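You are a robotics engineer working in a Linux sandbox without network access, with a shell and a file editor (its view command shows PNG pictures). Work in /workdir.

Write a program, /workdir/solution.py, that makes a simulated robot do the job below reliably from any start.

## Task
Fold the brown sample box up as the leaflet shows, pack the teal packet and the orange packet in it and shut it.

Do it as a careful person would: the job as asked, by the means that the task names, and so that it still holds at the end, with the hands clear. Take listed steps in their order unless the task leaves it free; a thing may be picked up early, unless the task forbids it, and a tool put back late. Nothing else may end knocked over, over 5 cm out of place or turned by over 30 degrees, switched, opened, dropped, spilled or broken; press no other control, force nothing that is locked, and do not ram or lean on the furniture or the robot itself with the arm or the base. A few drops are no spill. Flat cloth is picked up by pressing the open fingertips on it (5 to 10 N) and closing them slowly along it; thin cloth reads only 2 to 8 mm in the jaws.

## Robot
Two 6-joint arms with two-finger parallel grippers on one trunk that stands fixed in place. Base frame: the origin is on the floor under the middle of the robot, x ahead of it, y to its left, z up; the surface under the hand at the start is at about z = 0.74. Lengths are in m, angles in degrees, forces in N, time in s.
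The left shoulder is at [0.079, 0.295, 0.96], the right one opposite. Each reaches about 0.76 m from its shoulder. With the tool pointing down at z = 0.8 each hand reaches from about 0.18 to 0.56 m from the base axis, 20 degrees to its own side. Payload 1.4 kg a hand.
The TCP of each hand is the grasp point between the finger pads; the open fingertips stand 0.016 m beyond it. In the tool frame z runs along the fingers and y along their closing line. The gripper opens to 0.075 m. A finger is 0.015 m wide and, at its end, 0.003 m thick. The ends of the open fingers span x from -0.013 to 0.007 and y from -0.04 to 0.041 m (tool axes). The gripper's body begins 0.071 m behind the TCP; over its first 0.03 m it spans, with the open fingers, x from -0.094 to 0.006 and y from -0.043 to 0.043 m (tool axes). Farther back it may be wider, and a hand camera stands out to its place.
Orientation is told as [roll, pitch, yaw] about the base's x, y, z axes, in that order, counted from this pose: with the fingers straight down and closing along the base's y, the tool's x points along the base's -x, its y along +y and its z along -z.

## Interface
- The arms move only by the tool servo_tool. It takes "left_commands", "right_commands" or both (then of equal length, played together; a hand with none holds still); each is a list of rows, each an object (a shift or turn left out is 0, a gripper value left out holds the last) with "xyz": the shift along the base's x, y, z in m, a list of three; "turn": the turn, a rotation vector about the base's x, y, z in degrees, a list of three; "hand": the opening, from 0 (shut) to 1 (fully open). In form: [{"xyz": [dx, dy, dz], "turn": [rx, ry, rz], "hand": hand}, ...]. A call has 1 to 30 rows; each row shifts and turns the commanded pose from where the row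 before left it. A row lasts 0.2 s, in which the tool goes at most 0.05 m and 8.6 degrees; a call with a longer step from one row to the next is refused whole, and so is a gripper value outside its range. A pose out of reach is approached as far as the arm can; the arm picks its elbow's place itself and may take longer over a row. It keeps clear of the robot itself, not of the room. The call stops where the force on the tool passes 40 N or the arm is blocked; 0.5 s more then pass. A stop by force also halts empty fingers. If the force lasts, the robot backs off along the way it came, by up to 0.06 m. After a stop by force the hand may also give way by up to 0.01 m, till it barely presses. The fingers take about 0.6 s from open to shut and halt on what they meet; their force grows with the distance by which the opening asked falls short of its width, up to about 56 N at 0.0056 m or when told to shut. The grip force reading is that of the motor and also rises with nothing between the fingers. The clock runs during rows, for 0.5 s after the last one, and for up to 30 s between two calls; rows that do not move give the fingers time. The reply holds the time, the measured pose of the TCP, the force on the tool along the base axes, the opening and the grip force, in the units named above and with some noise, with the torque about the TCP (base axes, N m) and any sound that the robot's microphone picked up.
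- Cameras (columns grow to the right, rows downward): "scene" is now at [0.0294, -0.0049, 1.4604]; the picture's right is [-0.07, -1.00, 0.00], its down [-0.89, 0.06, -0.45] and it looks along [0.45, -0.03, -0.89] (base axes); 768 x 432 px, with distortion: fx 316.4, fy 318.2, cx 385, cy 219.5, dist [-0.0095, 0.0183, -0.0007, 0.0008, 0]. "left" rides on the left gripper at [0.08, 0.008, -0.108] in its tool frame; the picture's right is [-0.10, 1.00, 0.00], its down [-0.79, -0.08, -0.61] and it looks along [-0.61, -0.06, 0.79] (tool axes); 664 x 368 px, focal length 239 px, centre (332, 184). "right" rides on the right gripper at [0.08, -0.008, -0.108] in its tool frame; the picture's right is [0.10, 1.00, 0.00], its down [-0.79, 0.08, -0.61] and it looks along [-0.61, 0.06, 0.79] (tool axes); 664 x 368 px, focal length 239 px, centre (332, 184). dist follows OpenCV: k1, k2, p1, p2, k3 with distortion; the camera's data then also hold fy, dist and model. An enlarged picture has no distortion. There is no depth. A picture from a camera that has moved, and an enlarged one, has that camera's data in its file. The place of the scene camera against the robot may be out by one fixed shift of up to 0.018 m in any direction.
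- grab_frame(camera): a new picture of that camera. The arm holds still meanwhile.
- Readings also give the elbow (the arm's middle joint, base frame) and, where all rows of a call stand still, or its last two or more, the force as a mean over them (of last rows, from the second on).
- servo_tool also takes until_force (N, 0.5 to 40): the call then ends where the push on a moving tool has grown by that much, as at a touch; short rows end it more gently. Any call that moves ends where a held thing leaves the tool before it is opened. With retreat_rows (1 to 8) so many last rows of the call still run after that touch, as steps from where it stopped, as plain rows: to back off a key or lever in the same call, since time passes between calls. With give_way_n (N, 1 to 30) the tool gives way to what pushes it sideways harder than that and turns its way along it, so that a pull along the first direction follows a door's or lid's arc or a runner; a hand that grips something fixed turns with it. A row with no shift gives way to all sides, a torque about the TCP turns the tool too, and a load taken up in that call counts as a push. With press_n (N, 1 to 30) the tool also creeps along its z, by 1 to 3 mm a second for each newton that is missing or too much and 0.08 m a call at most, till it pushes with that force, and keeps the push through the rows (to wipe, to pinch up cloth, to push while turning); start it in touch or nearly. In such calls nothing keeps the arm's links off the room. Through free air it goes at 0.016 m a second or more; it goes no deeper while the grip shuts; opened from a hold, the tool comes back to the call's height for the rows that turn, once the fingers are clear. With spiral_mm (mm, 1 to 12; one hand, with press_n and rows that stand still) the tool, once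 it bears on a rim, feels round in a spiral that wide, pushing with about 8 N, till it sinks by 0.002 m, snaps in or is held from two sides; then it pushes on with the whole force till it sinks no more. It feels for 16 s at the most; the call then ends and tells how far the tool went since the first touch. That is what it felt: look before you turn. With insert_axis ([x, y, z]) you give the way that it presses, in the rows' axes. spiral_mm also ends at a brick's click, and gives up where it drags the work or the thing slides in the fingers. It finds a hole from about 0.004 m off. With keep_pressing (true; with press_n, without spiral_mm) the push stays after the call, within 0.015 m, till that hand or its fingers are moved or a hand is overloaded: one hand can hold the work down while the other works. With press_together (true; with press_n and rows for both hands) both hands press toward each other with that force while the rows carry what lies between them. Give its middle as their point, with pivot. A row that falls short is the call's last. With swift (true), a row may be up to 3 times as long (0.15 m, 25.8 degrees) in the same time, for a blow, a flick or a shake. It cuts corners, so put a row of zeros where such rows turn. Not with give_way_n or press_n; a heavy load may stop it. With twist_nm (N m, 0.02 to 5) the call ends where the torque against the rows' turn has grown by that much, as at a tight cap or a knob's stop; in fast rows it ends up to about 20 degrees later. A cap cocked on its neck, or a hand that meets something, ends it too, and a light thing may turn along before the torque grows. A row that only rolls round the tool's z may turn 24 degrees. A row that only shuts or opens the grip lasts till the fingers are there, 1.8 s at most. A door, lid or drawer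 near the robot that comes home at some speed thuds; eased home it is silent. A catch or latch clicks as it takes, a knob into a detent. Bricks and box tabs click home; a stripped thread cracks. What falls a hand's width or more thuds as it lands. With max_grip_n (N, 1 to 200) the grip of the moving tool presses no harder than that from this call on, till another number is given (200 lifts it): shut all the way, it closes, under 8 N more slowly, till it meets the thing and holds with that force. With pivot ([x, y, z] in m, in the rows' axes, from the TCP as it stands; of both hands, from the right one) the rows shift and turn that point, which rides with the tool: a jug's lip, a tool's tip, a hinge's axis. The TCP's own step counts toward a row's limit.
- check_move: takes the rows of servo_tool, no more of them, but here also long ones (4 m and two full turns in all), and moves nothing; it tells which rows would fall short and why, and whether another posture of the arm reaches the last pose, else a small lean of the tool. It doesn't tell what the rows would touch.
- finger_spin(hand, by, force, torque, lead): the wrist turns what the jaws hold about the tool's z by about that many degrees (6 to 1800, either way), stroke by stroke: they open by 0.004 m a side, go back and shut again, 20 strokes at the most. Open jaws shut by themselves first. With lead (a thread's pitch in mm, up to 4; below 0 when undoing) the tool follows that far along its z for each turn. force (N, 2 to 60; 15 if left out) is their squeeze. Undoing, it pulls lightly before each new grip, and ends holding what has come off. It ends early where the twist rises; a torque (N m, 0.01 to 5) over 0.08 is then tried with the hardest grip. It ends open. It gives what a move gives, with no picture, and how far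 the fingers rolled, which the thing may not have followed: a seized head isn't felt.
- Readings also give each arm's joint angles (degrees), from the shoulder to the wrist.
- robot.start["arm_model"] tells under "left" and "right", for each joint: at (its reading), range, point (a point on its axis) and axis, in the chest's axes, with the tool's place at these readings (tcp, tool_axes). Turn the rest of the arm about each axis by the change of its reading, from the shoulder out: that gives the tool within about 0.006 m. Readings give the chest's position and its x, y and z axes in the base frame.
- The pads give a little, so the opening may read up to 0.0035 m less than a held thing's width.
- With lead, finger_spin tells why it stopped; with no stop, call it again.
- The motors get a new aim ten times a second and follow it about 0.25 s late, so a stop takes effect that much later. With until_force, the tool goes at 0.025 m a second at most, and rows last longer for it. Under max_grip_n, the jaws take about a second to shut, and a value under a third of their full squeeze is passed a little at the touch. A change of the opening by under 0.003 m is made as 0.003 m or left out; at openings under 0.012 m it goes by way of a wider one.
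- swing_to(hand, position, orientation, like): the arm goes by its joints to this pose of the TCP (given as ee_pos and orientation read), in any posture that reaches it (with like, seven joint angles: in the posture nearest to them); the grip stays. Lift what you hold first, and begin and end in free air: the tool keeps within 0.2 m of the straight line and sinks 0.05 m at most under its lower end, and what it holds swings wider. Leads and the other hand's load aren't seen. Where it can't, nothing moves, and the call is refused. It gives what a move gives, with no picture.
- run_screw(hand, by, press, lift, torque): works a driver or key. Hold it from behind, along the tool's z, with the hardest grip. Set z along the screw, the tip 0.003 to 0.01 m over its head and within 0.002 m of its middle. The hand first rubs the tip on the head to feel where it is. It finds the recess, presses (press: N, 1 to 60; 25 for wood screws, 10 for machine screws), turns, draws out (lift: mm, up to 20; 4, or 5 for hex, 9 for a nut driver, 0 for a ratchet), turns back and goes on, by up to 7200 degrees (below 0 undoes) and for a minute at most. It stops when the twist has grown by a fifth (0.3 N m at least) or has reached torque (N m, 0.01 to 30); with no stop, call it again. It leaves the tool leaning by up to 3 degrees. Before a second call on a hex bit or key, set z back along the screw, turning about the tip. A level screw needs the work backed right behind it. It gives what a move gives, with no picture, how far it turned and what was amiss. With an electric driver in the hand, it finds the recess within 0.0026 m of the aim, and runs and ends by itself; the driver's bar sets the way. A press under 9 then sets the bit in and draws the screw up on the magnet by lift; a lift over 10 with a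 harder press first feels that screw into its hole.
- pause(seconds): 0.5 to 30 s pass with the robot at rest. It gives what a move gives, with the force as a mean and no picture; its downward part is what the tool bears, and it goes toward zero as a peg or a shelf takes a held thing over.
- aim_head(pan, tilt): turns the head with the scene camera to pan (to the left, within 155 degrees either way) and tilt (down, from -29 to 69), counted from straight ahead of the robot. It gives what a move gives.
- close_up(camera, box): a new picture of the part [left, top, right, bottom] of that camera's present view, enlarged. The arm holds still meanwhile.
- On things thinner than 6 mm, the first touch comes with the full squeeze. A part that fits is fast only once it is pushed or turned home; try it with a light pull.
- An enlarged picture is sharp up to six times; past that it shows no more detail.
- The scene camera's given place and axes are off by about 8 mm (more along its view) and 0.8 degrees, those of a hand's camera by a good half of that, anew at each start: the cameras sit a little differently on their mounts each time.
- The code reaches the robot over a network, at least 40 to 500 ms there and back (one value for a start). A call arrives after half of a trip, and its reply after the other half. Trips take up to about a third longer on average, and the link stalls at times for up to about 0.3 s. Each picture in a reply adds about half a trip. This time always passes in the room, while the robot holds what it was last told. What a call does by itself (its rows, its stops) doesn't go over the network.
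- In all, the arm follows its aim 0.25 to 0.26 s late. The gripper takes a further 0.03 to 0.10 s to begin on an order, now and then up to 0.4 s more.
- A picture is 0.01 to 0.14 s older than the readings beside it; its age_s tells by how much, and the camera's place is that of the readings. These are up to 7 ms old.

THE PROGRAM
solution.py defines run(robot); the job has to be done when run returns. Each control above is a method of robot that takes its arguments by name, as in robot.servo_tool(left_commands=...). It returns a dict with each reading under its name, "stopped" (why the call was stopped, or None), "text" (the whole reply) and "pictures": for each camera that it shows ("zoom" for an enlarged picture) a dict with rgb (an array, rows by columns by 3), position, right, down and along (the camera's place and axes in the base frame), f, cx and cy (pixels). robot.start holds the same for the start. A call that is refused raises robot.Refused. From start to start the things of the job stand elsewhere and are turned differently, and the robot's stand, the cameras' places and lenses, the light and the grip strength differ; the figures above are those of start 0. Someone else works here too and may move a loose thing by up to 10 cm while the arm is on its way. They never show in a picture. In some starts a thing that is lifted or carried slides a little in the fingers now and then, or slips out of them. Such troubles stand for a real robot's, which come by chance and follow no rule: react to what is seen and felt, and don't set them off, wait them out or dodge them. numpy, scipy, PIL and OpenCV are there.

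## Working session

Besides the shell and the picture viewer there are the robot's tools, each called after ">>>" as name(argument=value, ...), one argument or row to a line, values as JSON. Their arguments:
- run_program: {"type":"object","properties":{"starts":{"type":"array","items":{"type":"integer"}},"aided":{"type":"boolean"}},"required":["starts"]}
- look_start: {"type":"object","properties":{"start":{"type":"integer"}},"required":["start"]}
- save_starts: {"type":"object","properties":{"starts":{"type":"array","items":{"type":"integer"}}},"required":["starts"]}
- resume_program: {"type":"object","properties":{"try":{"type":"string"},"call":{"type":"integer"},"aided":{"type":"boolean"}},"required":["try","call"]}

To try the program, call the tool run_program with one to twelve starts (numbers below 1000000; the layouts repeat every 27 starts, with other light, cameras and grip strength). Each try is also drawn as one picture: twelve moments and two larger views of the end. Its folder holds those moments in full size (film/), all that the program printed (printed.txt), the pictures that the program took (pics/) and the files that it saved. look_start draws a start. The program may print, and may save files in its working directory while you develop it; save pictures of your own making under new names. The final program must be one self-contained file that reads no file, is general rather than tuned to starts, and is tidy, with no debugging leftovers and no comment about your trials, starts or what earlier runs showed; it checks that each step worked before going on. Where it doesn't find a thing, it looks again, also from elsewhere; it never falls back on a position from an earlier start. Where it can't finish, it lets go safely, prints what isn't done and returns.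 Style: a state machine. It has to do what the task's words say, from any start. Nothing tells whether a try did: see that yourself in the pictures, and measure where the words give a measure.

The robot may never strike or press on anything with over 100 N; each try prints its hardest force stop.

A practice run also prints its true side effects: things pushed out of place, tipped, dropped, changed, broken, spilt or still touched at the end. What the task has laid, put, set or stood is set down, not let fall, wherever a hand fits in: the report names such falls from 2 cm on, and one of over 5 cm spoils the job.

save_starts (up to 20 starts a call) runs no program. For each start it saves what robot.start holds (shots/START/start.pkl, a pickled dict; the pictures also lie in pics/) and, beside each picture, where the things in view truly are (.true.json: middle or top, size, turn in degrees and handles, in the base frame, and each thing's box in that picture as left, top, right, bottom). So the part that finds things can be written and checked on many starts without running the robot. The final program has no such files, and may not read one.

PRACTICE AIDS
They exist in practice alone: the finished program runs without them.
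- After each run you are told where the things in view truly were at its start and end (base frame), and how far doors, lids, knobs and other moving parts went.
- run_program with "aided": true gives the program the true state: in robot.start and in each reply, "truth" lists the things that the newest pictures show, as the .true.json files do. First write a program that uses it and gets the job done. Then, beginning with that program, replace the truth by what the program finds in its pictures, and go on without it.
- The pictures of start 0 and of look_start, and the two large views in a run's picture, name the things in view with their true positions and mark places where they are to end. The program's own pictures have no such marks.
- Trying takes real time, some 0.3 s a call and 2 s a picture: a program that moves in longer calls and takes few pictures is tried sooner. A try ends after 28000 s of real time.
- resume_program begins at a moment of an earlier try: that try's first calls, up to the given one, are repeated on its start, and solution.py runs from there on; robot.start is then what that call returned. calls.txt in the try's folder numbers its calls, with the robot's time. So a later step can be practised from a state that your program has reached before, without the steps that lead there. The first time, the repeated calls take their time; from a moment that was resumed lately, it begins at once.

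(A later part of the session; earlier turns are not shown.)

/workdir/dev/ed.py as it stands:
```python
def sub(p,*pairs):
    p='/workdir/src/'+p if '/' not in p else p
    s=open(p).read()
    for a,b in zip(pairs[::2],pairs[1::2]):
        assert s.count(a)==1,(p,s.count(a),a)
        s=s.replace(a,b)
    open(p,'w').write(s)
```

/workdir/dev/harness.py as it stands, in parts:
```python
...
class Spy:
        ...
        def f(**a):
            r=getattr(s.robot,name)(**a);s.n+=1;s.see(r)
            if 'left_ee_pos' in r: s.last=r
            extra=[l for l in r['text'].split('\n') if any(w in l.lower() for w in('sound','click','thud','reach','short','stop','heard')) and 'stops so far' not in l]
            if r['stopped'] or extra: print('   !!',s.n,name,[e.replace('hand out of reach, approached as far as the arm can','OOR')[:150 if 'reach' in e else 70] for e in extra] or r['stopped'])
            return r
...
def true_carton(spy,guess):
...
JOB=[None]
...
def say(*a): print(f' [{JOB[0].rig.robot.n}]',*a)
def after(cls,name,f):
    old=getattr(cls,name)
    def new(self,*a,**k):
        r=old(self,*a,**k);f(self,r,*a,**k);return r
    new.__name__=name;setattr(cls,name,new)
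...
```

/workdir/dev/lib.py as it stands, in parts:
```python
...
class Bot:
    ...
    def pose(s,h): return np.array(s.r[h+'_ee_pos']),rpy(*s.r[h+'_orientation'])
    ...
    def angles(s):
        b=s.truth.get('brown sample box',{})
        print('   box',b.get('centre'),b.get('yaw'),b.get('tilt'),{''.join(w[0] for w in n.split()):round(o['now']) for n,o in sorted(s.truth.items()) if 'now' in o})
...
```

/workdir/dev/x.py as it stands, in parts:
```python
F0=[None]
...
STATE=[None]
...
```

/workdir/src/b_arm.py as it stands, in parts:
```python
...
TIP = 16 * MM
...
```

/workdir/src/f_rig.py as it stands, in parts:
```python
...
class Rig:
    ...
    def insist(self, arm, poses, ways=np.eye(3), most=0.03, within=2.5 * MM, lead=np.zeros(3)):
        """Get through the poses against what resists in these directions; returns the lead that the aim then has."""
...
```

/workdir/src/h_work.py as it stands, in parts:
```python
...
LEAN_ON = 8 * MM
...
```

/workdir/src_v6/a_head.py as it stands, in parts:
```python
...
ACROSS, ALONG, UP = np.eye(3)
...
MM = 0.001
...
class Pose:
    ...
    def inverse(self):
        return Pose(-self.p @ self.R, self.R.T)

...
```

```bash
cd /workdir && sed -n 1,72p runs/095_start73/log.txt | cut -c1-240; echo; grep -n "held 60\|^.*square_side" runs/094_start73/log.txt 2>/dev/null| head; diff src_v6/i_job.py src/i_job.py; diff src_v6/h_work.py src/h_work.py
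```

```text
=== 6 t=4 real=8 calibrate (267,-8) yaw -96.0 
  cal 19 L [ 2.1  0.3  0.4  0.2 -0.3  2.5] [ 2.4 -0.7 -2.3] R [-0.2  0.3  0.1 -2.6  2.2  0.6] [ 0.5 -6.2  1.3] head [-2.3  4.2  3.8] miss [0.7 2.4 1.9 3.7 1.6 3.3 1.5 2.7 2.5 2.  2.1 2.8 1.3 1.8 2.5 2.7 2.  3.3 2.9]
 [51] blank (271,-2) yaw -94.8  | T (267,-8) yaw -96.0 
=== 51 t=112 real=142 first_side (267,-8) yaw -96.0 
 [63] look m=0.37/551 moved 44,2 err 5.5 7.6 0.8 r[2,2,2]
=== 63 t=137 real=173 first_side (344,-91) yaw -97.5 
 [74] look m=0.50/479 moved 19,2 err 5.9 7.9 0.8 r[2,2,1]
=== 74 t=156 real=198 first_side (372,-123) yaw -99.7 
 [85] look m=0.47/527 moved 12,0 err 6.2 8.2 1.0 r[2,3,2]
=== 85 t=172 real=218 first_side (379,-135) yaw -100.4 
 [85] pinch right side+ (23, -35, 0, 1)
 [90] look m=0.50/415 moved 0,0 err 6.3 8.4 1.0 r[1,1,3]
 [103] look m=0.48/474 moved 6,0 err 5.7 8.3 1.0 s+=49/50 r[1,4,1]
=== 103 t=198 real=263 second_side (381,-99) yaw -100.7 s+=50
 [103] pinch right side+ (23, 0, 0, 1)
 [108] look m=0.51/456 moved 0,0 err 5.6 8.2 1.0 r[1,1,2]
 [118] look m=0.47/602 moved 4,3 err 4.4 8.6 1.0 s+=35/35 l[-4,-3,,2] r[-1,,1,,1]
 [118] pinch left side- (23, 0, 10, -1)
 [122] look m=0.39/544 moved 1,0 err 5.0 8.7 1.0 l[-2,-5,,3] r[2,0,2]
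 [141] look m=0.45/573 moved 11,1 err 6.1 9.0 1.1 s+=38/44 s-=48/48 l[-2,-2,-2] r[3,2,3]
 [144] look m=0.46/576 moved 0,0 err 6.1 8.5 1.1 s+=43/44 l[0,0,0] r[-2,,2,-1]
=== 144 t=251 real=364 square_side (389,-109) yaw -99.2 s+=44 s-=48
 [144] pinch right side+ (33, 0, -20, 1)
 [149] look m=0.50/461 moved 0,0 err 6.0 8.2 1.2 r[2,0,2]
 [162] insist [-3.  0.  2.] lead 13 (391,-97) yaw -98.5 s+=135 s-=48
 [162] nudged 0.0101 (391,-97) yaw -98.5 s+=135 s-=48
 [164] held 60 (391,-96) yaw -98.5 s+=136 s-=48
 [172] look m=0.40/502 moved 17,1 err 5.9 8.1 1.0 s+=80/80 r[-1,,2,,2]
=== 172 t=358 real=495 square_side (391,-93) yaw -97.9 s+=80 s-=48
 [172] pinch right side+ (33, 0, -20, 1)
 [177] look m=0.48/431 moved 0,0 err 5.9 7.9 1.0 r[0,0,1]
 [188] insist [-6.  2.  5.] lead 10 (399,-75) yaw -99.7 s+=132 s-=48
 [188] nudged 0.0101 (399,-75) yaw -99.7 s+=132 s-=48
 [190] held 60 (399,-75) yaw -99.8 s+=134 s-=48
 [198] look m=0.46/526 moved 19,2 err 5.6 8.1 1.1 s+=80/80 r[0,1,2]
=== 198 t=455 real=605 square_side (398,-76) yaw -99.7 s+=80 s-=48
 [198] pinch right side+ (33, 0, -30, 1)
 [203] look m=0.45/386 moved 0,0 err 5.6 8.1 1.1 r[-1,,1,,1]
 [211] insist [-3.  2.  1.] lead 9 (406,-63) yaw -101.9 s+=134 s-=48
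 [211] nudged 0.0101 (406,-63) yaw -101.9 s+=134 s-=48
 [213] held 60 (406,-62) yaw -101.6 s+=135 s-=48
 [221] look m=0.42/534 moved 17,3 err 5.4 8.2 0.9 s+=81/81 r[0,1,3]
=== 221 t=553 real=724 square_side (405,-60) yaw -102.6 s+=81 s-=48
 [221] pinch left side- (33, 0, 30, -1)
 [226] look m=0.45/484 moved 0,0 err 5.2 8.5 0.9 l[,1,-1,,0] r[2,3,3]
 [239] insist [7. 2. 4.] lead 11 (405,-85) yaw -102.6 s+=80 s-=129
 [239] nudged 0.0101 (405,-85) yaw -102.6 s+=80 s-=129
 [241] held 60 (405,-85) yaw -102.5 s+=80 s-=131
 [249] look m=0.45/541 moved 16,0 err 5.1 8.5 0.9 s-=75/75 l[-1,-2,,1] r[-1,,0,,0]
=== 249 t=663 real=847 square_side (406,-77) yaw -102.6 s+=80 s-=75
 [249] pinch right side+ (33, 0, -30, 1)
 [254] look m=0.48/368 moved 0,0 err 5.3 8.4 1.0 r[0,0,1]
 [266] insist [-4.  2.  4.] lead 12 (419,-58) yaw -106.3 s+=128 s-=75
 [266] nudged 0.0101 (419,-58) yaw -106.3 s+=128 s-=75
 [268] held 60 (419,-58) yaw -106.3 s+=130 s-=75
 [276] look m=0.48/499 moved 13,3 err 5.2 8.5 1.2 s+=80/81 r[-1,,1,,2]
=== 276 t=765 real=959 square_side (414,-66) yaw -106.2 s+=81 s-=75
 [276] pinch right side- (33, 0, 30, -1)
 [281] look m=0.46/250 moved 1,0 err 5.4 9.6 1.2 r[-1,-2,-4]
 [293] insist [-3.  3.  3.] lead 15 (422,-60) yaw -105.0 s+=81 s-=135
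 [293] nudged 0.0101 (422,-60) yaw -105.0 s+=81 s-=135
 [295] held 60 (422,-61) yaw -105.0 s+=81 s-=136 fe-=-2 be-=-2
 [303] look m=0.47/533 moved 12,4 err 5.4 9.1 1.0 s-=79/80 r[0,1,3]
=== 303 t=870 real=1088 square_side (416,-78) yaw -102.1 s+=81 s-=80
 [303] pinch right side- (33, 0, 20, -1)
 [308] look m=0.46/279 moved 1,0 err 5.7 10.6 1.3 r[-1,-1,-2]
 [321] insist [-0.  5.  0.] lead 15 (425,-77) yaw -100.9 s+=81 s-=135
 [321] nudged 0.0101 (425,-77) yaw -100.9 s+=81 s-=135
 [323] held 60 (425,-78) yaw -100.9 s+=81 s-=136 fe-=-2 be-=-2
 [331] look m=0.48/503 moved 11,4 err 5.5 8.5 1.2 s-=80/81 r[-1,,1,,1]
=== 331 t=974 real=1217 turn_ear (418,-87) yaw -98.4 s+=81 s-=81
 [331] pinch right back ear+ (45, -3, -90, 1)

20:=== 140 t=243 real=312 square_side (374,-100) yaw -97.0 s+=44 s-=48
23: [156] held 60 (373,-99) yaw -96.9 s+=143 fe+=-14 be+=-15 s-=48
25:=== 164 t=348 real=451 square_side (374,-100) yaw -96.9 s+=86 s-=48
32: [192] held 60 (375,-110) yaw -106.8 tilt 2 s+=85 s-=142 fe-=-12 be-=-12 f=2 b=-2
345: [1163] held 60 (380,-24) yaw 178.9 b=88 l=56 fl=52 w+=103 w-=100
409: [1252] held 60 (390,23) yaw 179.3 tilt 1 b=86 l=68 fl=85 w+=103 w-=100
456: [1320] held 60 (393,26) yaw 179.4 b=85 l=70 fl=85 w+=102 w-=100
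502: [1389] held 60 (411,53) yaw 179.4 b=84 l=70 fl=85 w+=102 w-=100
540:END 1428 real=4185 survey calibrate first_sidex3 second_side square_sidex2 turn_earx4 raise_front lock_front recover lock_front recover lock_front recover lock_front raise_back raise_wingx2 square_wing lay_flat bend_flap bend_lid packx2 draw_near pack shut recover shut recover shut recover shut | ('(416,65) yaw -178.4 b=78 l=58 fl=90 w+=101 w-=99', 'gape', np.float64(43.9))
8c8
< SQUARE_WING = 87
---
> SQUARE_SIDE, SQUARE_EAR, SQUARE_WING = 80, 81, 87
10c10
< TUCKING_GAPE = 25
---
> TUCKING_GAPE = 29
37,38c37
<         for arm in self.rig.arms:
<             self.rig.swing(arm, PARKED * [arm.side, 1, 1, 1, 1, arm.side])
---
>         self.reset_aims()
106,107c105,106
<                 (self.square_side, least(SIDES) < 79 and max(angles[name] for name in EARS) < 30),
<                 (self.turn_ear, not self.locked and least(EARS) < 76),
---
>                 (self.square_side, least(SIDES) < SQUARE_SIDE and max(angles[name] for name in EARS) < 30),
>                 (self.turn_ear, not self.locked and least(EARS) < SQUARE_EAR),
199a199
>         """Hold a side over the base for so long that it stays upright."""
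201,202c201,202
<             return (pinches(arm, name, [23, 28, 33], [0], sorted(range(-60, 61, 10), key=abs)),
<                     lambda carton: [carton, carton.bent({name: 139})])
---
>             return (pinches(arm, name, [33], [0], sorted(range(-40, 41, 10), key=abs)),
>                     lambda carton: [carton, carton.bent({name: 135})])
204,205c204,206
<         ways = [way(arm, name) for arm in (self.right, self.left) for name in SIDES if 30 <= self.carton.angles[name] < 79]
<         self.overbend(*self.prepare(ways), 143, 60)
---
>         ways = [way(arm, name) for arm in (self.right, self.left) for name in SIDES
>                 if 30 <= self.carton.angles[name] < SQUARE_SIDE]
>         self.overbend(*self.prepare(ways), 139, 60, least=151)
209c210,213
<         """Turn in an ear, bearing on the far end of its side so that the blank stays put."""
---
>         """Turn in an ear, bearing on the far end of its side (harder if it is half in) so that the blank stays put."""
>         def bearing(name):
>             return 5 if self.carton.angles[name] < 20 else 9
> 
215c219
<                 return [upright] + [c.pitched(58 * end, -5 * end) for c in (upright, upright.bent({name: 149}))]
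---
>                 return [upright] + [c.pitched(58 * end, -bearing(name) * end) for c in (upright, upright.bent({name: 149}))]
219,220c223,225
<         ways = [way(arm, name) for name in EARS if self.carton.angles[name] < 76 for arm in (self.right, self.left)]
<         self.overbend(*self.prepare(ways), 153, 15, 5 * MM)
---
>         arm, plan = self.prepare([way(arm, name) for name in EARS if self.carton.angles[name] < SQUARE_EAR
>                                   for arm in (self.right, self.left)])
>         self.overbend(arm, plan, 153, 15, bearing(self.held[arm].name) * MM)
639,641c644,647
<                 (hold, horn(-44, 60, 24)),
<                 (cup(89, 68, 62, -30), horn(-46, 57, 32)),
<                 (cup(89, 79, 62, -26), horn(-48, 56, 42)),
---
>                 (hold, horn(-52, 57, 24)),
>                 (hold, horn(-46, 52, 24)),
>                 (cup(89, 68, 62, -30), horn(-47, 51, 32)),
>                 (cup(89, 79, 62, -26), horn(-48, 50, 42)),
669d674
<         press = np.zeros(3)
673,675c678,680
<             if self.carton.gape > TUCKING_GAPE + 3:
<                 press = press - min(self.carton.gape - TUCKING_GAPE, 8) * MM * UP
<                 self.rig.follow(cup.arm, [cup.on(self.carton.pose)[7][0] + press], GENTLY)
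---
>             excess = self.carton.gape - TUCKING_GAPE
>             if excess > 4:
>                 self.rig.follow(cup.arm, [cup.arm.goal + -min(0.65 * excess, 6) * MM * UP], GENTLY)
678c683
<         if self.carton.gape > TUCKING_GAPE + 9:
---
>         if excess > 7:
680,681c685,686
<         self.tuck_in(cup, tuck, press)
<         go(16)
---
>         self.tuck_in(cup, tuck)
>         go(17)
695c700
<     def tuck_in(self, cup, tuck, press):
---
>     def tuck_in(self, cup, tuck):
703c708
<             if self.carton.gape > TUCKING_GAPE + 10:
---
>             if self.carton.gape > TUCKING_GAPE + 8:
708c713
<         inward = [self.carton.pose.R @ turn(ACROSS, 24) @ ALONG]
---
>         lengthwise = [self.carton.pose.R @ ALONG, UP]
710c715
<         push = self.rig.insist(tuck.arm, [key(tuck, 11)], inward)
---
>         push, press = self.rig.insist(tuck.arm, [key(tuck, 11), key(tuck, 12)], lengthwise, 0.04), np.zeros(3)
712c717
<         for stage, lid in ((12, 66), (13, 76), (13, 78), (13, 78)):
---
>         for stage, lid in ((13, 66), (14, 76), (14, 78), (14, 78)):
714c719
<             push = self.rig.insist(tuck.arm, [key(tuck, stage)], inward, lead=push)
---
>             push = self.rig.insist(tuck.arm, [key(tuck, stage)], lengthwise, 0.04, lead=push)
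720,722c725,727
<         self.rig.drive({cup.arm: cup.arm.path_through([key(cup, 14) + press / 2], 0.04),
<                         tuck.arm: tuck.arm.path_through([key(tuck, 14), key(tuck, 15)], 0.04)}, 0.25)
<         self.rig.insist(cup.arm, [key(cup, 15)], [UP], 0.045, 1.5 * MM, press / 2)
---
>         self.rig.drive({cup.arm: cup.arm.path_through([key(cup, 15) + press / 2], 0.04),
>                         tuck.arm: tuck.arm.path_through([key(tuck, 15), key(tuck, 16)], 0.04)}, 0.25)
>         self.rig.insist(cup.arm, [key(cup, 16)], [UP], 0.045, 1.5 * MM, press / 2)
775a781
>         self.reset_aims()
7c7
< PARKED = np.array([45.0, 10.0, 95.0, 74.0, 0.0, 5.0])
---
> PARKED = {side: np.array([45.0 * side, 10, 95, 74, 0, 5 * side]) for side in (1, -1)}
64c64,69
<         self.travel(arm, PARKED * [arm.side, 1, 1, 1, 1, arm.side], WIDE)
---
>         self.travel(arm, PARKED[arm.side], WIDE)
> 
>     def reset_aims(self):
>         """Bring the raised arms to their parking places by the robot's own move, after which its aims are known."""
>         for arm in self.rig.arms:
>             self.rig.swing(arm, PARKED[arm.side])
171a177
>             self.unsure = {pinch.name: 30}
207c213,224
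<     def overbend(self, arm, plan, most, dwell, press=LEAN_ON):
---
>     def nudge(self, arm, angle):
>         """Push a pinched panel on to that angle with one fingertip, which takes less room than the pinch."""
>         name, pinched = self.held[arm].name, self.held[arm].on(self.carton)
>         pivot, axis = self.carton.hinge(name)
>         reached = self.carton.angles[name] + np.degrees(twist_of(arm.pose.R @ pinched.R.T) @ axis)
>         tips = Pose.about(pivot, axis, angle - reached)(arm.pose([0, 0, TIP]))
>         steeper, onward = turn(axis, -5), self.carton.frames[name].R[:, 2]
>         self.rig.grip(arm, 10 * MM)
>         pushing = tips_at(tips + steeper @ onward * (arm.width - PINCHED) / 2, steeper @ pinched.R)
>         self.rig.insist(arm, [pushing], [onward], 0.015, MM)
> 
>     def overbend(self, arm, plan, most, dwell, press=LEAN_ON, least=0):
215a233,234
>         if last.angles[pinch.name] < least:
>             self.nudge(arm, least)
218c237
<         rest = last.angles[pinch.name] * np.interp(dwell, *KEPT_SHARE)
---
>         rest = max(last.angles[pinch.name], least) * np.interp(dwell, *KEPT_SHARE)
```

```bash
cd /workdir && cat src/c_model.py; cat src/g_plan.py
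```

```text
# ---------------------------------------------------------------- the carton

HALF = 1.5 * MM


class Panel:
    """One flat part of the blank. Its outline (mm) starts and ends at its hinge."""

    def __init__(self, parent, outward, outline):
        self.parent = parent
        self.outline = np.array([[x, y, 0.0] for x, y in outline]) * MM
        self.pivot = (self.outline[0] + self.outline[-1]) / 2
        self.outward = np.array([*outward, 0.0])
        self.axis = np.cross(self.outward, UP)
        hull = cv2.convexHull(np.float32(outline))[:, 0] * MM
        along = np.roll(hull, -1, 0) - hull
        self.normals = along[:, ::-1] * [1, -1] / np.linalg.norm(along, axis=1)[:, None]
        self.offsets = (self.normals * hull).sum(1)
        low, high = self.outline.min(0), self.outline.max(0)
        grid = np.array([[x, y, 0.0] for x in steps(low[0], high[0], 7 * MM) for y in steps(low[1], high[1], 7 * MM)])
        rim = [steps(a, b, 5 * MM) for a, b in zip(self.outline, self.outline[1:])]
        self.dots = np.vstack([grid[self.covers(grid, -MM)], *rim])

    def covers(self, flat, rim=0.0):
        return (flat[:, :2] @ self.normals.T - self.offsets).max(1) < rim


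def blank():
    """The blank with x to its right, y toward the lid and the middle of the base at the origin."""
    def even(half):
        return half + [(-x, y) for x, y in half[::-1]]

    panels = {"base": Panel(None, (0, 0), even([(71.5, -61.5), (71.5, 61.5)]))}
    for s, tag in ((1, "+"), (-1, "-")):
        def sided(points):
            return [(s * x, y) for x, y in points]

        side = "side" + tag
        panels[side] = Panel("base", (s, 0), sided([(71.5, -58.3), (118.5, -58.3), (118.5, 58.3), (71.5, 58.3)]))
        panels["front ear" + tag] = Panel(side, (0, -1), sided(
            [(74.1, -58.3), (74.1, -117.6), (106.5, -117.6), (116.8, -98), (116.8, -58.3)]))
        panels["back ear" + tag] = Panel(side, (0, 1), sided(
            [(74.1, 58.3), (74.1, 114), (106.8, 114), (116.8, 94), (116.8, 58.3)]))
    panels["front"] = Panel("base", (0, -1), even([(72.6, -61.5), (72.6, -109.6)]))
    panels["top"] = Panel("front", (0, -1), even([(68.3, -109.6), (68.3, -116.5)]))
    panels["inner"] = Panel("top", (0, -1), even(
        [(65.3, -116.5), (65.3, -161.5), (56, -161.5), (54, -164.5), (23.5, -164.5), (21.5, -161.5)]))
    panels["back"] = Panel("base", (0, 1), even([(71.1, 61.5), (71.1, 109.6)]))
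    panels["lid"] = Panel("back", (0, 1), even([(67.2, 109.6), (67.2, 222.7)]))
    panels["flap"] = Panel("lid", (0, 1), even([(61.5, 222.7), (50.6, 262.3)]))
    for s, tag in ((1, "+"), (-1, "-")):
        panels["wing" + tag] = Panel("lid", (s, 0), [(s * x, y) for x, y in [
            (67.2, 115.8), (74.2, 117.4), (83.2, 123.4), (93.3, 136.4), (106.5, 160.5), (106.5, 200.7), (67.2, 216)]])
    return panels


PANELS = blank()
NAMES = list(PANELS)
HINGES = NAMES[1:]
SIDES, WINGS = ["side+", "side-"], ["wing+", "wing-"]
EARS = ["back ear-", "back ear+", "front ear-", "front ear+"]
SLOTS = [np.array([[s * 20.7, -57, 0], [s * 57, -57, 0], [s * 57, -52.4, 0], [s * 20.7, -52.4, 0]]) * MM
         for s in (1, -1)]


def carried_by(name):
    """The panel and all that hangs on it."""
    found = [name]
    for other in NAMES:
        if PANELS[other].parent in found:
            found.append(other)
    return found


class Carton:
    """Where the base lies and how far (degrees) each crease is folded."""

    def __init__(self, pose, angles=None):
        self.pose = pose
        self.angles = {**dict.fromkeys(HINGES, 0.0), **(angles or {})}
        self.frames = {"base": pose}
        for name in HINGES:
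            panel = PANELS[name]
            self.frames[name] = self.frames[panel.parent] @ Pose.about(panel.pivot, panel.axis, self.angles[name])

    @classmethod
    def lying(cls, x, y, yaw, angles=None):
        return cls(Pose([x, y, TABLE + HALF], turn(UP, yaw)), angles)

    @property
    def yaw(self):
        return heading(self.pose.R[:, 0])

    @property
    def tilt(self):
        return math.degrees(math.acos(min(1.0, self.pose.R[2, 2])))

    @property
    def gape(self):
        """How far (degrees) the lid stands above the level of the base."""
        return 180 - self.angles["back"] - self.angles["lid"]

    def bent(self, angles):
        return Carton(self.pose, {**self.angles, **angles})

    def moved(self, motion):
        return Carton(motion @ self.pose, self.angles)

    def at(self, x, y, z=0.0):
        return self.on("base", x, y, z)

    def on(self, name, x, y, z=0.0):
        """The place in the room of a point (mm) given on the flat blank."""
        return self.frames[name](np.array([x, y, z]) * MM)

    def hinge(self, name):
        """The middle and the axis of a crease in the room."""
        return self.frames[name](PANELS[name].pivot), self.frames[name].R @ PANELS[name].axis

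    def corners(self, names=NAMES):
        return np.vstack([self.frames[n](PANELS[n].outline) for n in names])

    def dots(self, names=NAMES):
        return np.vstack([self.frames[n](PANELS[n].dots) for n in names])

    def pitched(self, y, degrees):
        """Tipped about the line across the blank at y (mm); above 0 the front rises."""
        return self.moved(Pose.about(self.at(0, y), -self.pose.R[:, 0], degrees))

    def laid(self):
        return Carton.lying(*self.pose.p[:2], self.yaw, self.angles)

    def resting(self, tipped):
        """On the table with its back crease where it is: on its base, or tipped onto its back wall."""
        flat = self.laid()
        flat = flat.moved(Pose((self.at(0, 61.5) - flat.at(0, 61.5)) * [1, 1, 0]))
        return flat.pitched(61.5, self.angles["back"]) if tipped else flat


def between(start, end, share=1.0, size=20.0):
    """Cartons along the way from one to another, some millimetres or degrees apart."""
    spin = twist_of(end.pose.R @ start.pose.R.T)
    a, b = (np.array(list(carton.angles.values())) for carton in (start, end))
    distance, angle = start.pose.apart(end.pose)
    span = max(distance / MM / 2, angle, np.abs(b - a).max(), 1.0)
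    return [Carton(Pose(start.pose.p + (end.pose.p - start.pose.p) * t, twist(spin * t) @ start.pose.R),
                   dict(zip(HINGES, a + (b - a) * t))) for t in steps(0, share, size / span)]


def through(cartons, size=20.0):
    return cartons[:1] + [c for a, b in zip(cartons, cartons[1:]) for c in between(a, b, size=size)[1:]]


# ---------------------------------------------------------------- choosing grips

PINCHED = 3 * MM
AJAR = 34 * MM
RUN_UP = 0.045
HOVER = 12
FEASIBLE = 0.15


class Pinch:
    """The fingers on both faces of a panel, with their tips out (mm) from its crease and along it from its middle.

    They point at the crease but for the lean (degrees); flip tells which way round the hand is.
    """

    def __init__(self, arm, name, out, along, lean, flip):
        panel = PANELS[name]
        self.arm, self.name, self.choice = arm, name, (out, int(along), int(lean), flip)
        pointing = panel.axis * math.sin(math.radians(lean)) - panel.outward * math.cos(math.radians(lean))
        self.local = tips_at(panel.pivot + (panel.outward * out + panel.axis * along) * MM, axes(pointing, flip * UP))

    def on(self, carton):
        return carton.frames[self.name] @ self.local

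    def entry(self, standing, first):
        """The pose for the first carton, shifted so that the panel, as it stands, lies midway between the fingers."""
        pose = self.on(first)
        return pose + pose.R[:, 1] * (pose.R[:, 1] @ (self.on(standing).p - pose.p))

    def sweep(self, standing, plan):
        """The joints by which the arm takes this pinch and leads the carton through the plan."""
        poses = [self.entry(standing, plan[0]).back(RUN_UP)] + [self.on(carton) for carton in through(plan, 25)]
        return [joints for joints in map(self.arm.joints_for, poses) if joints is not None]

    def clear_of(self, carton):
        """The points of the carton that these fingers must not touch."""
        flat = [n for n in carried_by(self.name) if n == self.name or abs(carton.angles[n]) < 12]
        return carton.dots([n for n in NAMES if n not in flat])


def pinches(arm, name, outs, alongs, leans):
    return [Pinch(arm, name, *choice) for choice in itertools.product(outs, alongs, leans, (1, -1))]


class Stroke:
    """A way for the fingertips over a thing.

    Each key holds their x, y and z (mm) in its frame, their tilt about its x (degrees) and their opening (mm).
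    """

    def __init__(self, arm, keys, R):
        self.arm, self.keys, self.R = arm, keys, R

    def on(self, frame):
        return [(frame @ tips_at(np.array([x, y, z]) * MM, turn(ACROSS, tilt) @ self.R), opening * MM)
                for x, y, z, tilt, opening in self.keys]

    def sweep(self, frame):
        return [self.arm.joints_for(pose) for pose, _ in self.on(frame)[::1 + len(self.keys) // 8]]

    def rate(self, frame, obstacles, floor=0.0):
        return ease(self.arm, [(pose, opening, obstacles) for pose, opening in self.on(frame)], floor)


class Press(Stroke):
    """A stroke that ends in a hard push straight down, for which the arm has to be stiff."""

    def rate(self, frame, obstacles, floor=0.0):
        score = super().rate(frame, obstacles, floor)
        if score > floor:
            score = min(score, (9 - self.arm.yielding(self.sweep(frame)[-1])[1] / MM) / 4)
        return score


def strokes(arms, keys, leans=(0, -15, 15, -30, 30)):
    """The stroke with the fingers closing along the thing's y, by either hand, either way round and leaning sideways."""
    return [Stroke(arm, keys, turn(ALONG, lean) @ axes(-UP, flip * ALONG))
            for lean in leans for arm in arms for flip in (1, -1)]


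def downward(leans):
    """Tool axes all round that lean so many degrees from straight down."""
    return [turn(toward(way), lean) @ axes(-UP, toward(spin))
            for lean in leans for way in range(0, 360 if lean else 1, 45) for spin in range(0, 360, 45)]


def pins(arms, spots, leans=(0, 15, 28)):
    """The ways down onto one of the spots (mm) with shut fingers, and up again."""
    return [Stroke(arm, [(x, y, z + HOVER, 0, 0), (x, y, z + 30, 0, 0)], R)
            for R in downward(leans) for arm in arms for x, y, z in spots]


def ease(arm, stages, floor=-9.0):
    """How safely (1 or more is ample, 0 is at a limit) the arm passes stages of pose, opening and obstacles.

    The rating is given up once it falls under the floor.
    """
    score, path = 2.0, []
    for pose, _, _ in stages:
        path.append(arm.joints_for(pose))
        score = min(score, spare(path[-1]) / 8)
        if score <= floor:
            return score
    for joints, (_, opening, obstacles) in zip(path, stages):
        fingers, body = obstacles.gaps(arm, joints, opening)
        score = min(score, (fingers - HALF) / 0.004, (body - HALF) / 0.012, arm.trust(joints))
        if score <= floor:
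            break
    return score


def easiest(options, rate, enough=1.2):
    """The first option rated as enough, or else the best one, with its rating."""
    best, top = None, -1.0
    for option in options:
        score = rate(option, top)
        if score > top:
            best, top = option, score
            if top >= enough:
                break
    return best, top


def feasible(rated, purpose):
    """The option, provided that its rating will do."""
    option, score = rated
    if score < FEASIBLE:
        raise Trouble(f"there is no way to {purpose}")
    return option


def best_pinch(options, cartons, obstacles, standing=None, enough=1.2):
    """The easiest pinch that leads the carton through these states, after being taken on the standing one."""
    cartons = through(cartons, 9)
    checked = [*cartons[-1:0:-3], cartons[0]]
    during = [obstacles.plus(options[0].clear_of(carton)) for carton in checked]
    before = standing and obstacles.plus(standing.dots())
    released = cartons[-1].bent({options[0].name: min(cartons[-1].angles[options[0].name], 100)})

    def rate(pinch, floor):
        score = min(2.0, 0.5 + spare(pinch.arm.joints_for(pinch.on(released).back(RUN_UP))) / 8)
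        for carton in checked + cartons:
            score = min(score, spare(pinch.arm.joints_for(pinch.on(carton))) / 8)
            if score <= floor:
                return score
        stages = [(pinch.on(carton), PINCHED, rest) for carton, rest in zip(checked, during)]
        if standing:
            entry = pinch.entry(standing, cartons[0])
            stages += [(entry.back(way), AJAR, before) for way in (0, RUN_UP / 2, RUN_UP)]
        return min(score, ease(pinch.arm, stages, floor))

    return easiest(options, rate, enough)


def best_stroke(options, frame, obstacles, enough=1.2):
    return easiest(options, lambda stroke, floor: stroke.rate(frame, obstacles, floor), enough)


def best_helper(helps, arm, postures, opening, frame, around):
    """The easiest stroke for the other hand while this arm is in these postures."""
    return best_stroke([stroke for stroke in helps if stroke.arm is not arm], frame, around.beside(arm, postures, opening))


def best_team(leads, helps, frame, around, spared=(NOTHING, NOTHING), also=lambda lead: 2.0):
    """The easiest two strokes for the two hands at once, each clear of its own points, and their rating."""
    helpers = {}

    def rate(stroke, floor):
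        score = stroke.rate(frame, around.plus(spared[0]), floor)
        if score > max(floor, 0.0):
            helpers[stroke], room = best_helper(helps, stroke.arm, stroke.sweep(frame), stroke.keys[0][4] * MM,
                                                frame, around.plus(spared[1]))
            score = min(score, room)
        return min(score, also(stroke)) if score > max(floor, 0.0) else score

    lead, score = easiest(leads, rate, 0.9)
    return (lead, helpers.get(lead)), score
```

```bash
cd /workdir && python3 - <<'E'
import sys; sys.path.insert(0,'dev')
from ed import sub
sub('h_work.py','''        self.rig.insist(arm, [pushing], [onward], 0.015, MM)''','''        self.rig.insist(arm, [pushing + -3 * MM * UP], [UP], 0.03, MM, -LEAN_ON * UP)''')
E
cat >> dev/x.py <<'E'
def trn(rig,r,*a,**k):
    job=JOB[0]
    if STATE[0]=='square_side' and rig.robot.truth and job.held and job.unsure:
        arm=list(job.held)[0];c=true_carton(rig.robot,job.carton);f=lambda p:(c.pose.inverse()(p([0,0,TIP]))/MM).round().astype(int)
        if F0[0] is None: F0[0]=c.pose
        n=job.held[arm].name
        say('N',(F0[0].inverse()(c.pose.p)/MM)[:2].round().astype(int),arm.name[0],f(arm.pose),f(arm.goal),round(c.angles[n]),'ear',round(c.angles['front ear'+n[-1]]),np.round(np.array(rig.robot.last[arm.name+'_contact_force'])@c.pose.R).astype(int),round(c.tilt),round(arm.width*1000))
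after(Rig,'drive',trn)
after(Rig,'grip',trn)
E
cat dev/harness.py | sed -n 1,200p; python3 dev/build.py stop=turn_ear maxt=4 x=dev/x.py
```

```text
# ======================= dev harness
import pickle, sys, types, base64, zlib, traceback, io, time
Arm.drift=np.zeros(6);Arm.mishaps=[]
_print=print;LOGF=[None]
def print(*a,loud=False,**k):
    if LOGF[0]: _print(*a,file=LOGF[0],flush=True)
    if loud or not LOGF[0]: _print(*a,**k)
np.set_printoptions(precision=3, suppress=True, linewidth=220)
TN={'side+':'right side','side-':'left side','front ear+':'right front ear','front ear-':'left front ear','back ear+':'right back ear','back ear-':'left back ear','front':'front wall','top':'wall top','inner':'inner wall','back':'back wall','lid':'lid','flap':'lid flap','wing+':'right lid wing','wing-':'left lid wing'}
SHORT={n:''.join(w[0] for w in n.rstrip('+-').split())+(n[-1] if n[-1] in '+-' else '') for n in HINGES};SHORT['flap']='fl'
_m=types.ModuleType('sol');sys.modules['sol']=_m
for _k,_v in list(globals().items()):
    if isinstance(_v,type) and _v.__module__==Pose.__module__ and _k!='Pose': _v.__module__='sol';setattr(_m,_k,_v)
Pose.__module__='sol';_m.Pose=Pose
def _getstate(v): return {k:x for k,x in v.__dict__.items() if k not in('tint','card','layers')}
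def _setstate(v,d):
    v.__dict__.update(d)
    pic={'rgb':v.rgb,'right':v.R[:,0],'down':v.R[:,1],'along':v.R[:,2],'position':v.position,'f':v.f[0],'fy':v.f[1],'cx':v.middle[0]+.5,'cy':v.middle[1]+.5}
    w=View(pic,v.grey);v.tint,v.card,v.layers=w.tint,w.card,w.layers
View.__getstate__=_getstate;View.__setstate__=_setstate
class Spy:
    def __init__(s,robot,n=0,truth=None):
        s.robot,s.n,s.truth,s.start,s.Refused=robot,n,truth or {},robot.start,robot.Refused;s.fresh=set();s.last=robot.start;s.see(robot.start)
    def see(s,r):
        if 'truth' in r: s.fresh=set()
        for o in r.get('truth',[]): k=o['name'].replace('brown sample box ','');s.truth[k]=o;s.fresh.add(k)
    def __getattr__(s,name):
        def f(**a):
            r=getattr(s.robot,name)(**a);s.n+=1;s.see(r)
            if 'left_ee_pos' in r: s.last=r
            extra=[l for l in r['text'].split('\n') if any(w in l.lower() for w in('sound','click','thud','reach','short','stop','heard')) and 'stops so far' not in l]
            if r['stopped'] or extra: print('   !!',s.n,name,[e.replace('hand out of reach, approached as far as the arm can','OOR')[:150 if 'reach' in e else 70] for e in extra] or r['stopped'])
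            return r
        return f
def true_carton(spy,guess):
    T=spy.truth
    if 'brown sample box' not in T: return guess
    ang={n:T[t]['now'] if t in T else guess.angles[n] for n,t in TN.items()}
    b=T['brown sample box'];A=[np.zeros(3)];B=[np.array(b['centre'])];a=[];bb=[]
    for n in('side+','side-','front','back'):
        if TN[n] in spy.fresh:
            o=T[TN[n]];A.append(PANELS[n].pivot);B.append(np.array(o['pivot']));a.append(PANELS[n].axis*.08);bb.append(np.array(o['axis'])*.08)
    if len(A)<3: return Carton.lying(*b['centre'][:2],b['yaw'],ang)
    A,B=np.array(A),np.array(B)
    R=Rotation.align_vectors(np.vstack([B-B.mean(0),bb]),np.vstack([A-A.mean(0),a]))[0].as_matrix()
    p=B.mean(0)-R@A.mean(0)
    if b['tilt']<.7 and p[2]<.7425: return Carton.lying(*p[:2],heading(R[:,0]),ang)
    return Carton(Pose(p,R),ang)
def tell(c): return f"({c.pose.p[0]*1e3:.0f},{c.pose.p[1]*1e3:.0f}) yaw {c.yaw:.1f} "+(f'tilt {c.tilt:.0f} ' if c.tilt>.5 else '')+' '.join(f'{SHORT[n]}={a:.0f}' for n,a in c.angles.items() if abs(a)>1.5 and not(c.angles['inner']>93 and n[0] in 'sfti' and n!='flap' or c.angles['back']>25 and 'ear' in n))
JOB=[None]
def T(): return tell(true_carton(JOB[0].rig.robot,JOB[0].carton)) if JOB[0].rig.robot.truth and JOB[0].carton else ''
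def say(*a): print(f' [{JOB[0].rig.robot.n}]',*a)
def after(cls,name,f):
    old=getattr(cls,name)
    def new(self,*a,**k):
        r=old(self,*a,**k);f(self,r,*a,**k);return r
    new.__name__=name;setattr(cls,name,new)
_take=Bench.take
def take(s,r,*a,**k): say('pinch',r.arm.name,r.name,r.choice);return _take(s,r,*a,**k)
Bench.take=take
_carry=Bench.carry
def carry(s,goal,*a): say('carry to',goal.pose.p[:2],round(goal.yaw));_carry(s,goal,*a)
Bench.carry=carry
after(Rig,'wait',lambda s,r,t:t>1 and say('held',t,T()))
after(Rig,'squeeze',lambda s,r,arm,o,f:say('squeezed',o,arm.width,s.robot.last[arm.name+'_grip_force'],[round(true_carton(s.robot,JOB[0].carton).angles[n],1) for n in('front','top','inner')]))
after(Rig,'insist',lambda s,r,arm,p,*a,**k:say('insist',((arm.pose.p-p[-1].p)@JOB[0].carton.pose.R/MM).round(),'lead',round(np.linalg.norm(arm.goal.p-p[-1].p)/MM),T()))
def _cal_done(c):
    v=c.state*c.DOUBT
    print('  cal',len(c.sightings),'L',v[:6].round(1),(v[6:9]*1e3).round(1),'R',v[12:18].round(1),(v[18:21]*1e3).round(1),'head',(v[24:27]*1e3).round(1),'miss',np.linalg.norm(c.misfit(c.state)[33:].reshape(-1,6),axis=1).round(1))
CAL=[None]
after(Job,'calibrate',lambda s,r:(_cal_done(CAL[0]),say('blank',tell(s.carton),'| T',T()),pickle.dump((CAL[0].sightings,CAL[0].state,true_carton(s.rig.robot,s.carton)),open('cal.pkl','wb'))))
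def hands(job):
    for a in job.rig.arms:
        print('    ',a.name[0],'err',((a.pose.p-a.goal.p)*1e3).round(1),np.degrees(twist_of(a.pose.R@a.goal.R.T)).round(1),'w',a.width,'F',job.rig.robot.last[a.name+'_contact_force'])
def diff(c,t,names=()):
    d=(c.pose.p-t.pose.p)*1e3
    return f'{d[0]:.1f} {d[1]:.1f} {wrap(c.yaw-t.yaw):.1f}'+(f' TILT {c.tilt:.0f}/{t.tilt:.0f}' if abs(c.tilt-t.tilt)>2 else '')+''.join(f' {SHORT[n]}={c.angles[n]:.0f}/{t.angles[n]:.0f}' for n in HINGES if n in names or abs(c.angles[n]-t.angles[n])>3.5)
_measure=Job.measure
def measure(job,views,doubt):
    spy=job.rig.robot;t=true_carton(spy,job.carton);e=job.carton
    pickle.dump((views,e,(doubt,),{'locked':job.locked,'held':[bool(h) for h in job.held.values()]},t,set(spy.fresh)),open(f'obs_{spy.n:04d}.pkl','wb'))
    fit=_measure(job,views,doubt);d=fit.carton.pose.apart(e.pose)
    tips=' '.join(v.arm.name[0]+str(((v.arm.chain(v.joints+v.arm.errors+q)[3].p-v.arm.chain(v.joints+v.arm.errors)[3].p)*1e3).round().astype(int)).replace(' ',',') for v,q in zip(views[1:],fit.drifts[1:]) if np.abs(q).max()>.05)
    if spy.truth: print(f' [{spy.n}] look m={fit.match:.2f}/{fit.count:.0f} moved {d[0]*1e3:.0f},{d[1]:.0f} err',diff(fit.carton,t,[n for n in doubt if doubt[n]>3]),tips)
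    else: print(f' [{spy.n}] look m={fit.match:.2f}/{fit.count:.0f} moved {d[0]*1e3:.0f},{d[1]:.0f}',tell(fit.carton),tips)
    return fit
Job.measure=measure
_cal=Calibration.__init__
def cal_init(s,rig,carton):
    _cal(s,rig,carton);CAL[0]=s
Calibration.__init__=cal_init
TRUE0=[None]
def save(job,label):
    spy=job.rig.robot;job.rig.robot=None;ov=job.overview
    if ov is not None:
        job.overview=types.SimpleNamespace(**{k:getattr(ov,k) for k in('camera','position','R','f','middle','size')})
    pickle.dump((job,label,spy.n,spy.truth),open(f'ck_{spy.n:04d}_{label}.pkl','wb'));job.rig.robot=spy;job.overview=ov
    print(f"=== {spy.n} t={spy.last['time_s']:.0f} real={time.time()-T0:.0f} {label}",T())
def load(robot):
    job,label,n,truth=pickle.loads(zlib.decompress(base64.b64decode(min(RESUME,key=lambda r:abs(r[0]-robot.start['time_s']))[1])));job.rig.robot=Spy(robot,n,truth)
    ov=View.__new__(View);ov.__dict__.update(job.overview.__dict__);job.overview=ov
    fresh=Job(robot)
    if 'laid' not in job.__dict__: job.laid=set(job.packed)
    for a in job.rig.arms: a.mishaps=list(a.mishaps)
    for k,v in fresh.__dict__.items(): job.__dict__.setdefault(k,v)
    for k,v in fresh.rig.__dict__.items(): job.rig.__dict__.setdefault(k,v)
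    return job,label
T0=time.time()
def run(robot):
    LOGF[0]=open('log.txt','w')
    if RESUME and robot.start['time_s']>0: job,label=load(robot);state=getattr(job,GOTO or label)
    else: job=Job(Spy(robot));state=job.survey
    JOB[0]=job;trail=[];troubles=0
    try:
        while state:
            name=state.__name__
            def spied():
                try: return state()
                except (Trouble,ValueError) as e:
                    print(f'TROUBLE [{job.rig.robot.n}] {name}:',str(e)[:150],[f.name for f in traceback.extract_tb(sys.exc_info()[2])][2:],loud=True);hands(job);raise
            spied.__name__=name
            state=job.step(spied)
            if name!='decide': trail.append(name)
            if state!=job.decide: save(job,state.__name__ if state else 'end')
            troubles+=state==job.recover
            if state and state.__name__==STOP or troubles>MAXT: break
    except Exception:
        e=sys.exc_info();print('CRASH',repr(e[1])[:200],[f'{f.name}:{f.lineno}' for f in traceback.extract_tb(e[2])][1:],loud=True);hands(job)
    t=job.rig.robot.truth
    if t and job.carton and all(c+' packet' in t for c in COLOURS): print('TRUE',[t[TN[n]]['now'] for n in('front','top','inner','back','lid','flap')],[(job.carton.pose.inverse()(t[c+' packet']['centre'])/MM).round().tolist() for c in COLOURS],loud=True)
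    print('END',job.rig.robot.n,f'real={time.time()-T0:.0f}',' '.join(f'{k}x{n}' if n>1 else k for k,n in[(k,len(list(g))) for k,g in itertools.groupby(trail)]),'|',job.carton and (tell(job.carton),'gape',round(job.carton.gape,1)),loud=True)
_settle=Rig.settle
def settle(rig,arm,within=1.0*MM):
    HIST.clear();_settle(rig,arm,within);d,a=arm.pose.apart(arm.goal)
    if d>within+2.5*MM or len(HIST)>5:
        print(f'   ?? settle {arm.name} left {d*1e3:.1f}mm {a:.1f}deg',(arm.joints-arm.wanted).round(1),'elbow',arm.wanted[2].round())
        for h in HIST: print('      hist',*h)
HIST=[]
_ll=Arm.learn_lag
def learn_lag(arm,free):
    HIST.append((round(arm.pose.apart(arm.goal)[0]*1e3,1),'err',(arm.joints-arm.wanted).round(1)[1:4],'lag',(arm.solve(arm.aim,True)-arm.joints).round(1)[1:4],'way',arm.way.round(1)[1:4]));_ll(arm,free)
Arm.learn_lag=learn_lag
Rig.settle=settle

def local(job,c): 
    t=job.rig.robot.truth
    if not t: return ''
    o=t[c+' packet'];k=true_carton(job.rig.robot,job.carton)
    return f"{c} at {(k.pose.inverse()(o['centre'])/MM).round()} yaw {wrap(2*(o['yaw']-k.yaw))/2:.0f} tilt {o['tilt']}"
after(Job,'lift',lambda s,r,c,arm,g:say('lifted',arm.name,arm.width,s.rig.robot.last[arm.name+'_grip_force']))
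after(Job,'set_down',lambda s,r,c,put:say('set down',local(s,c),'seen',s.packed.get(c),'grip',[i for i,R in enumerate(PACKET_GRIPS) if R is put.R]))
```

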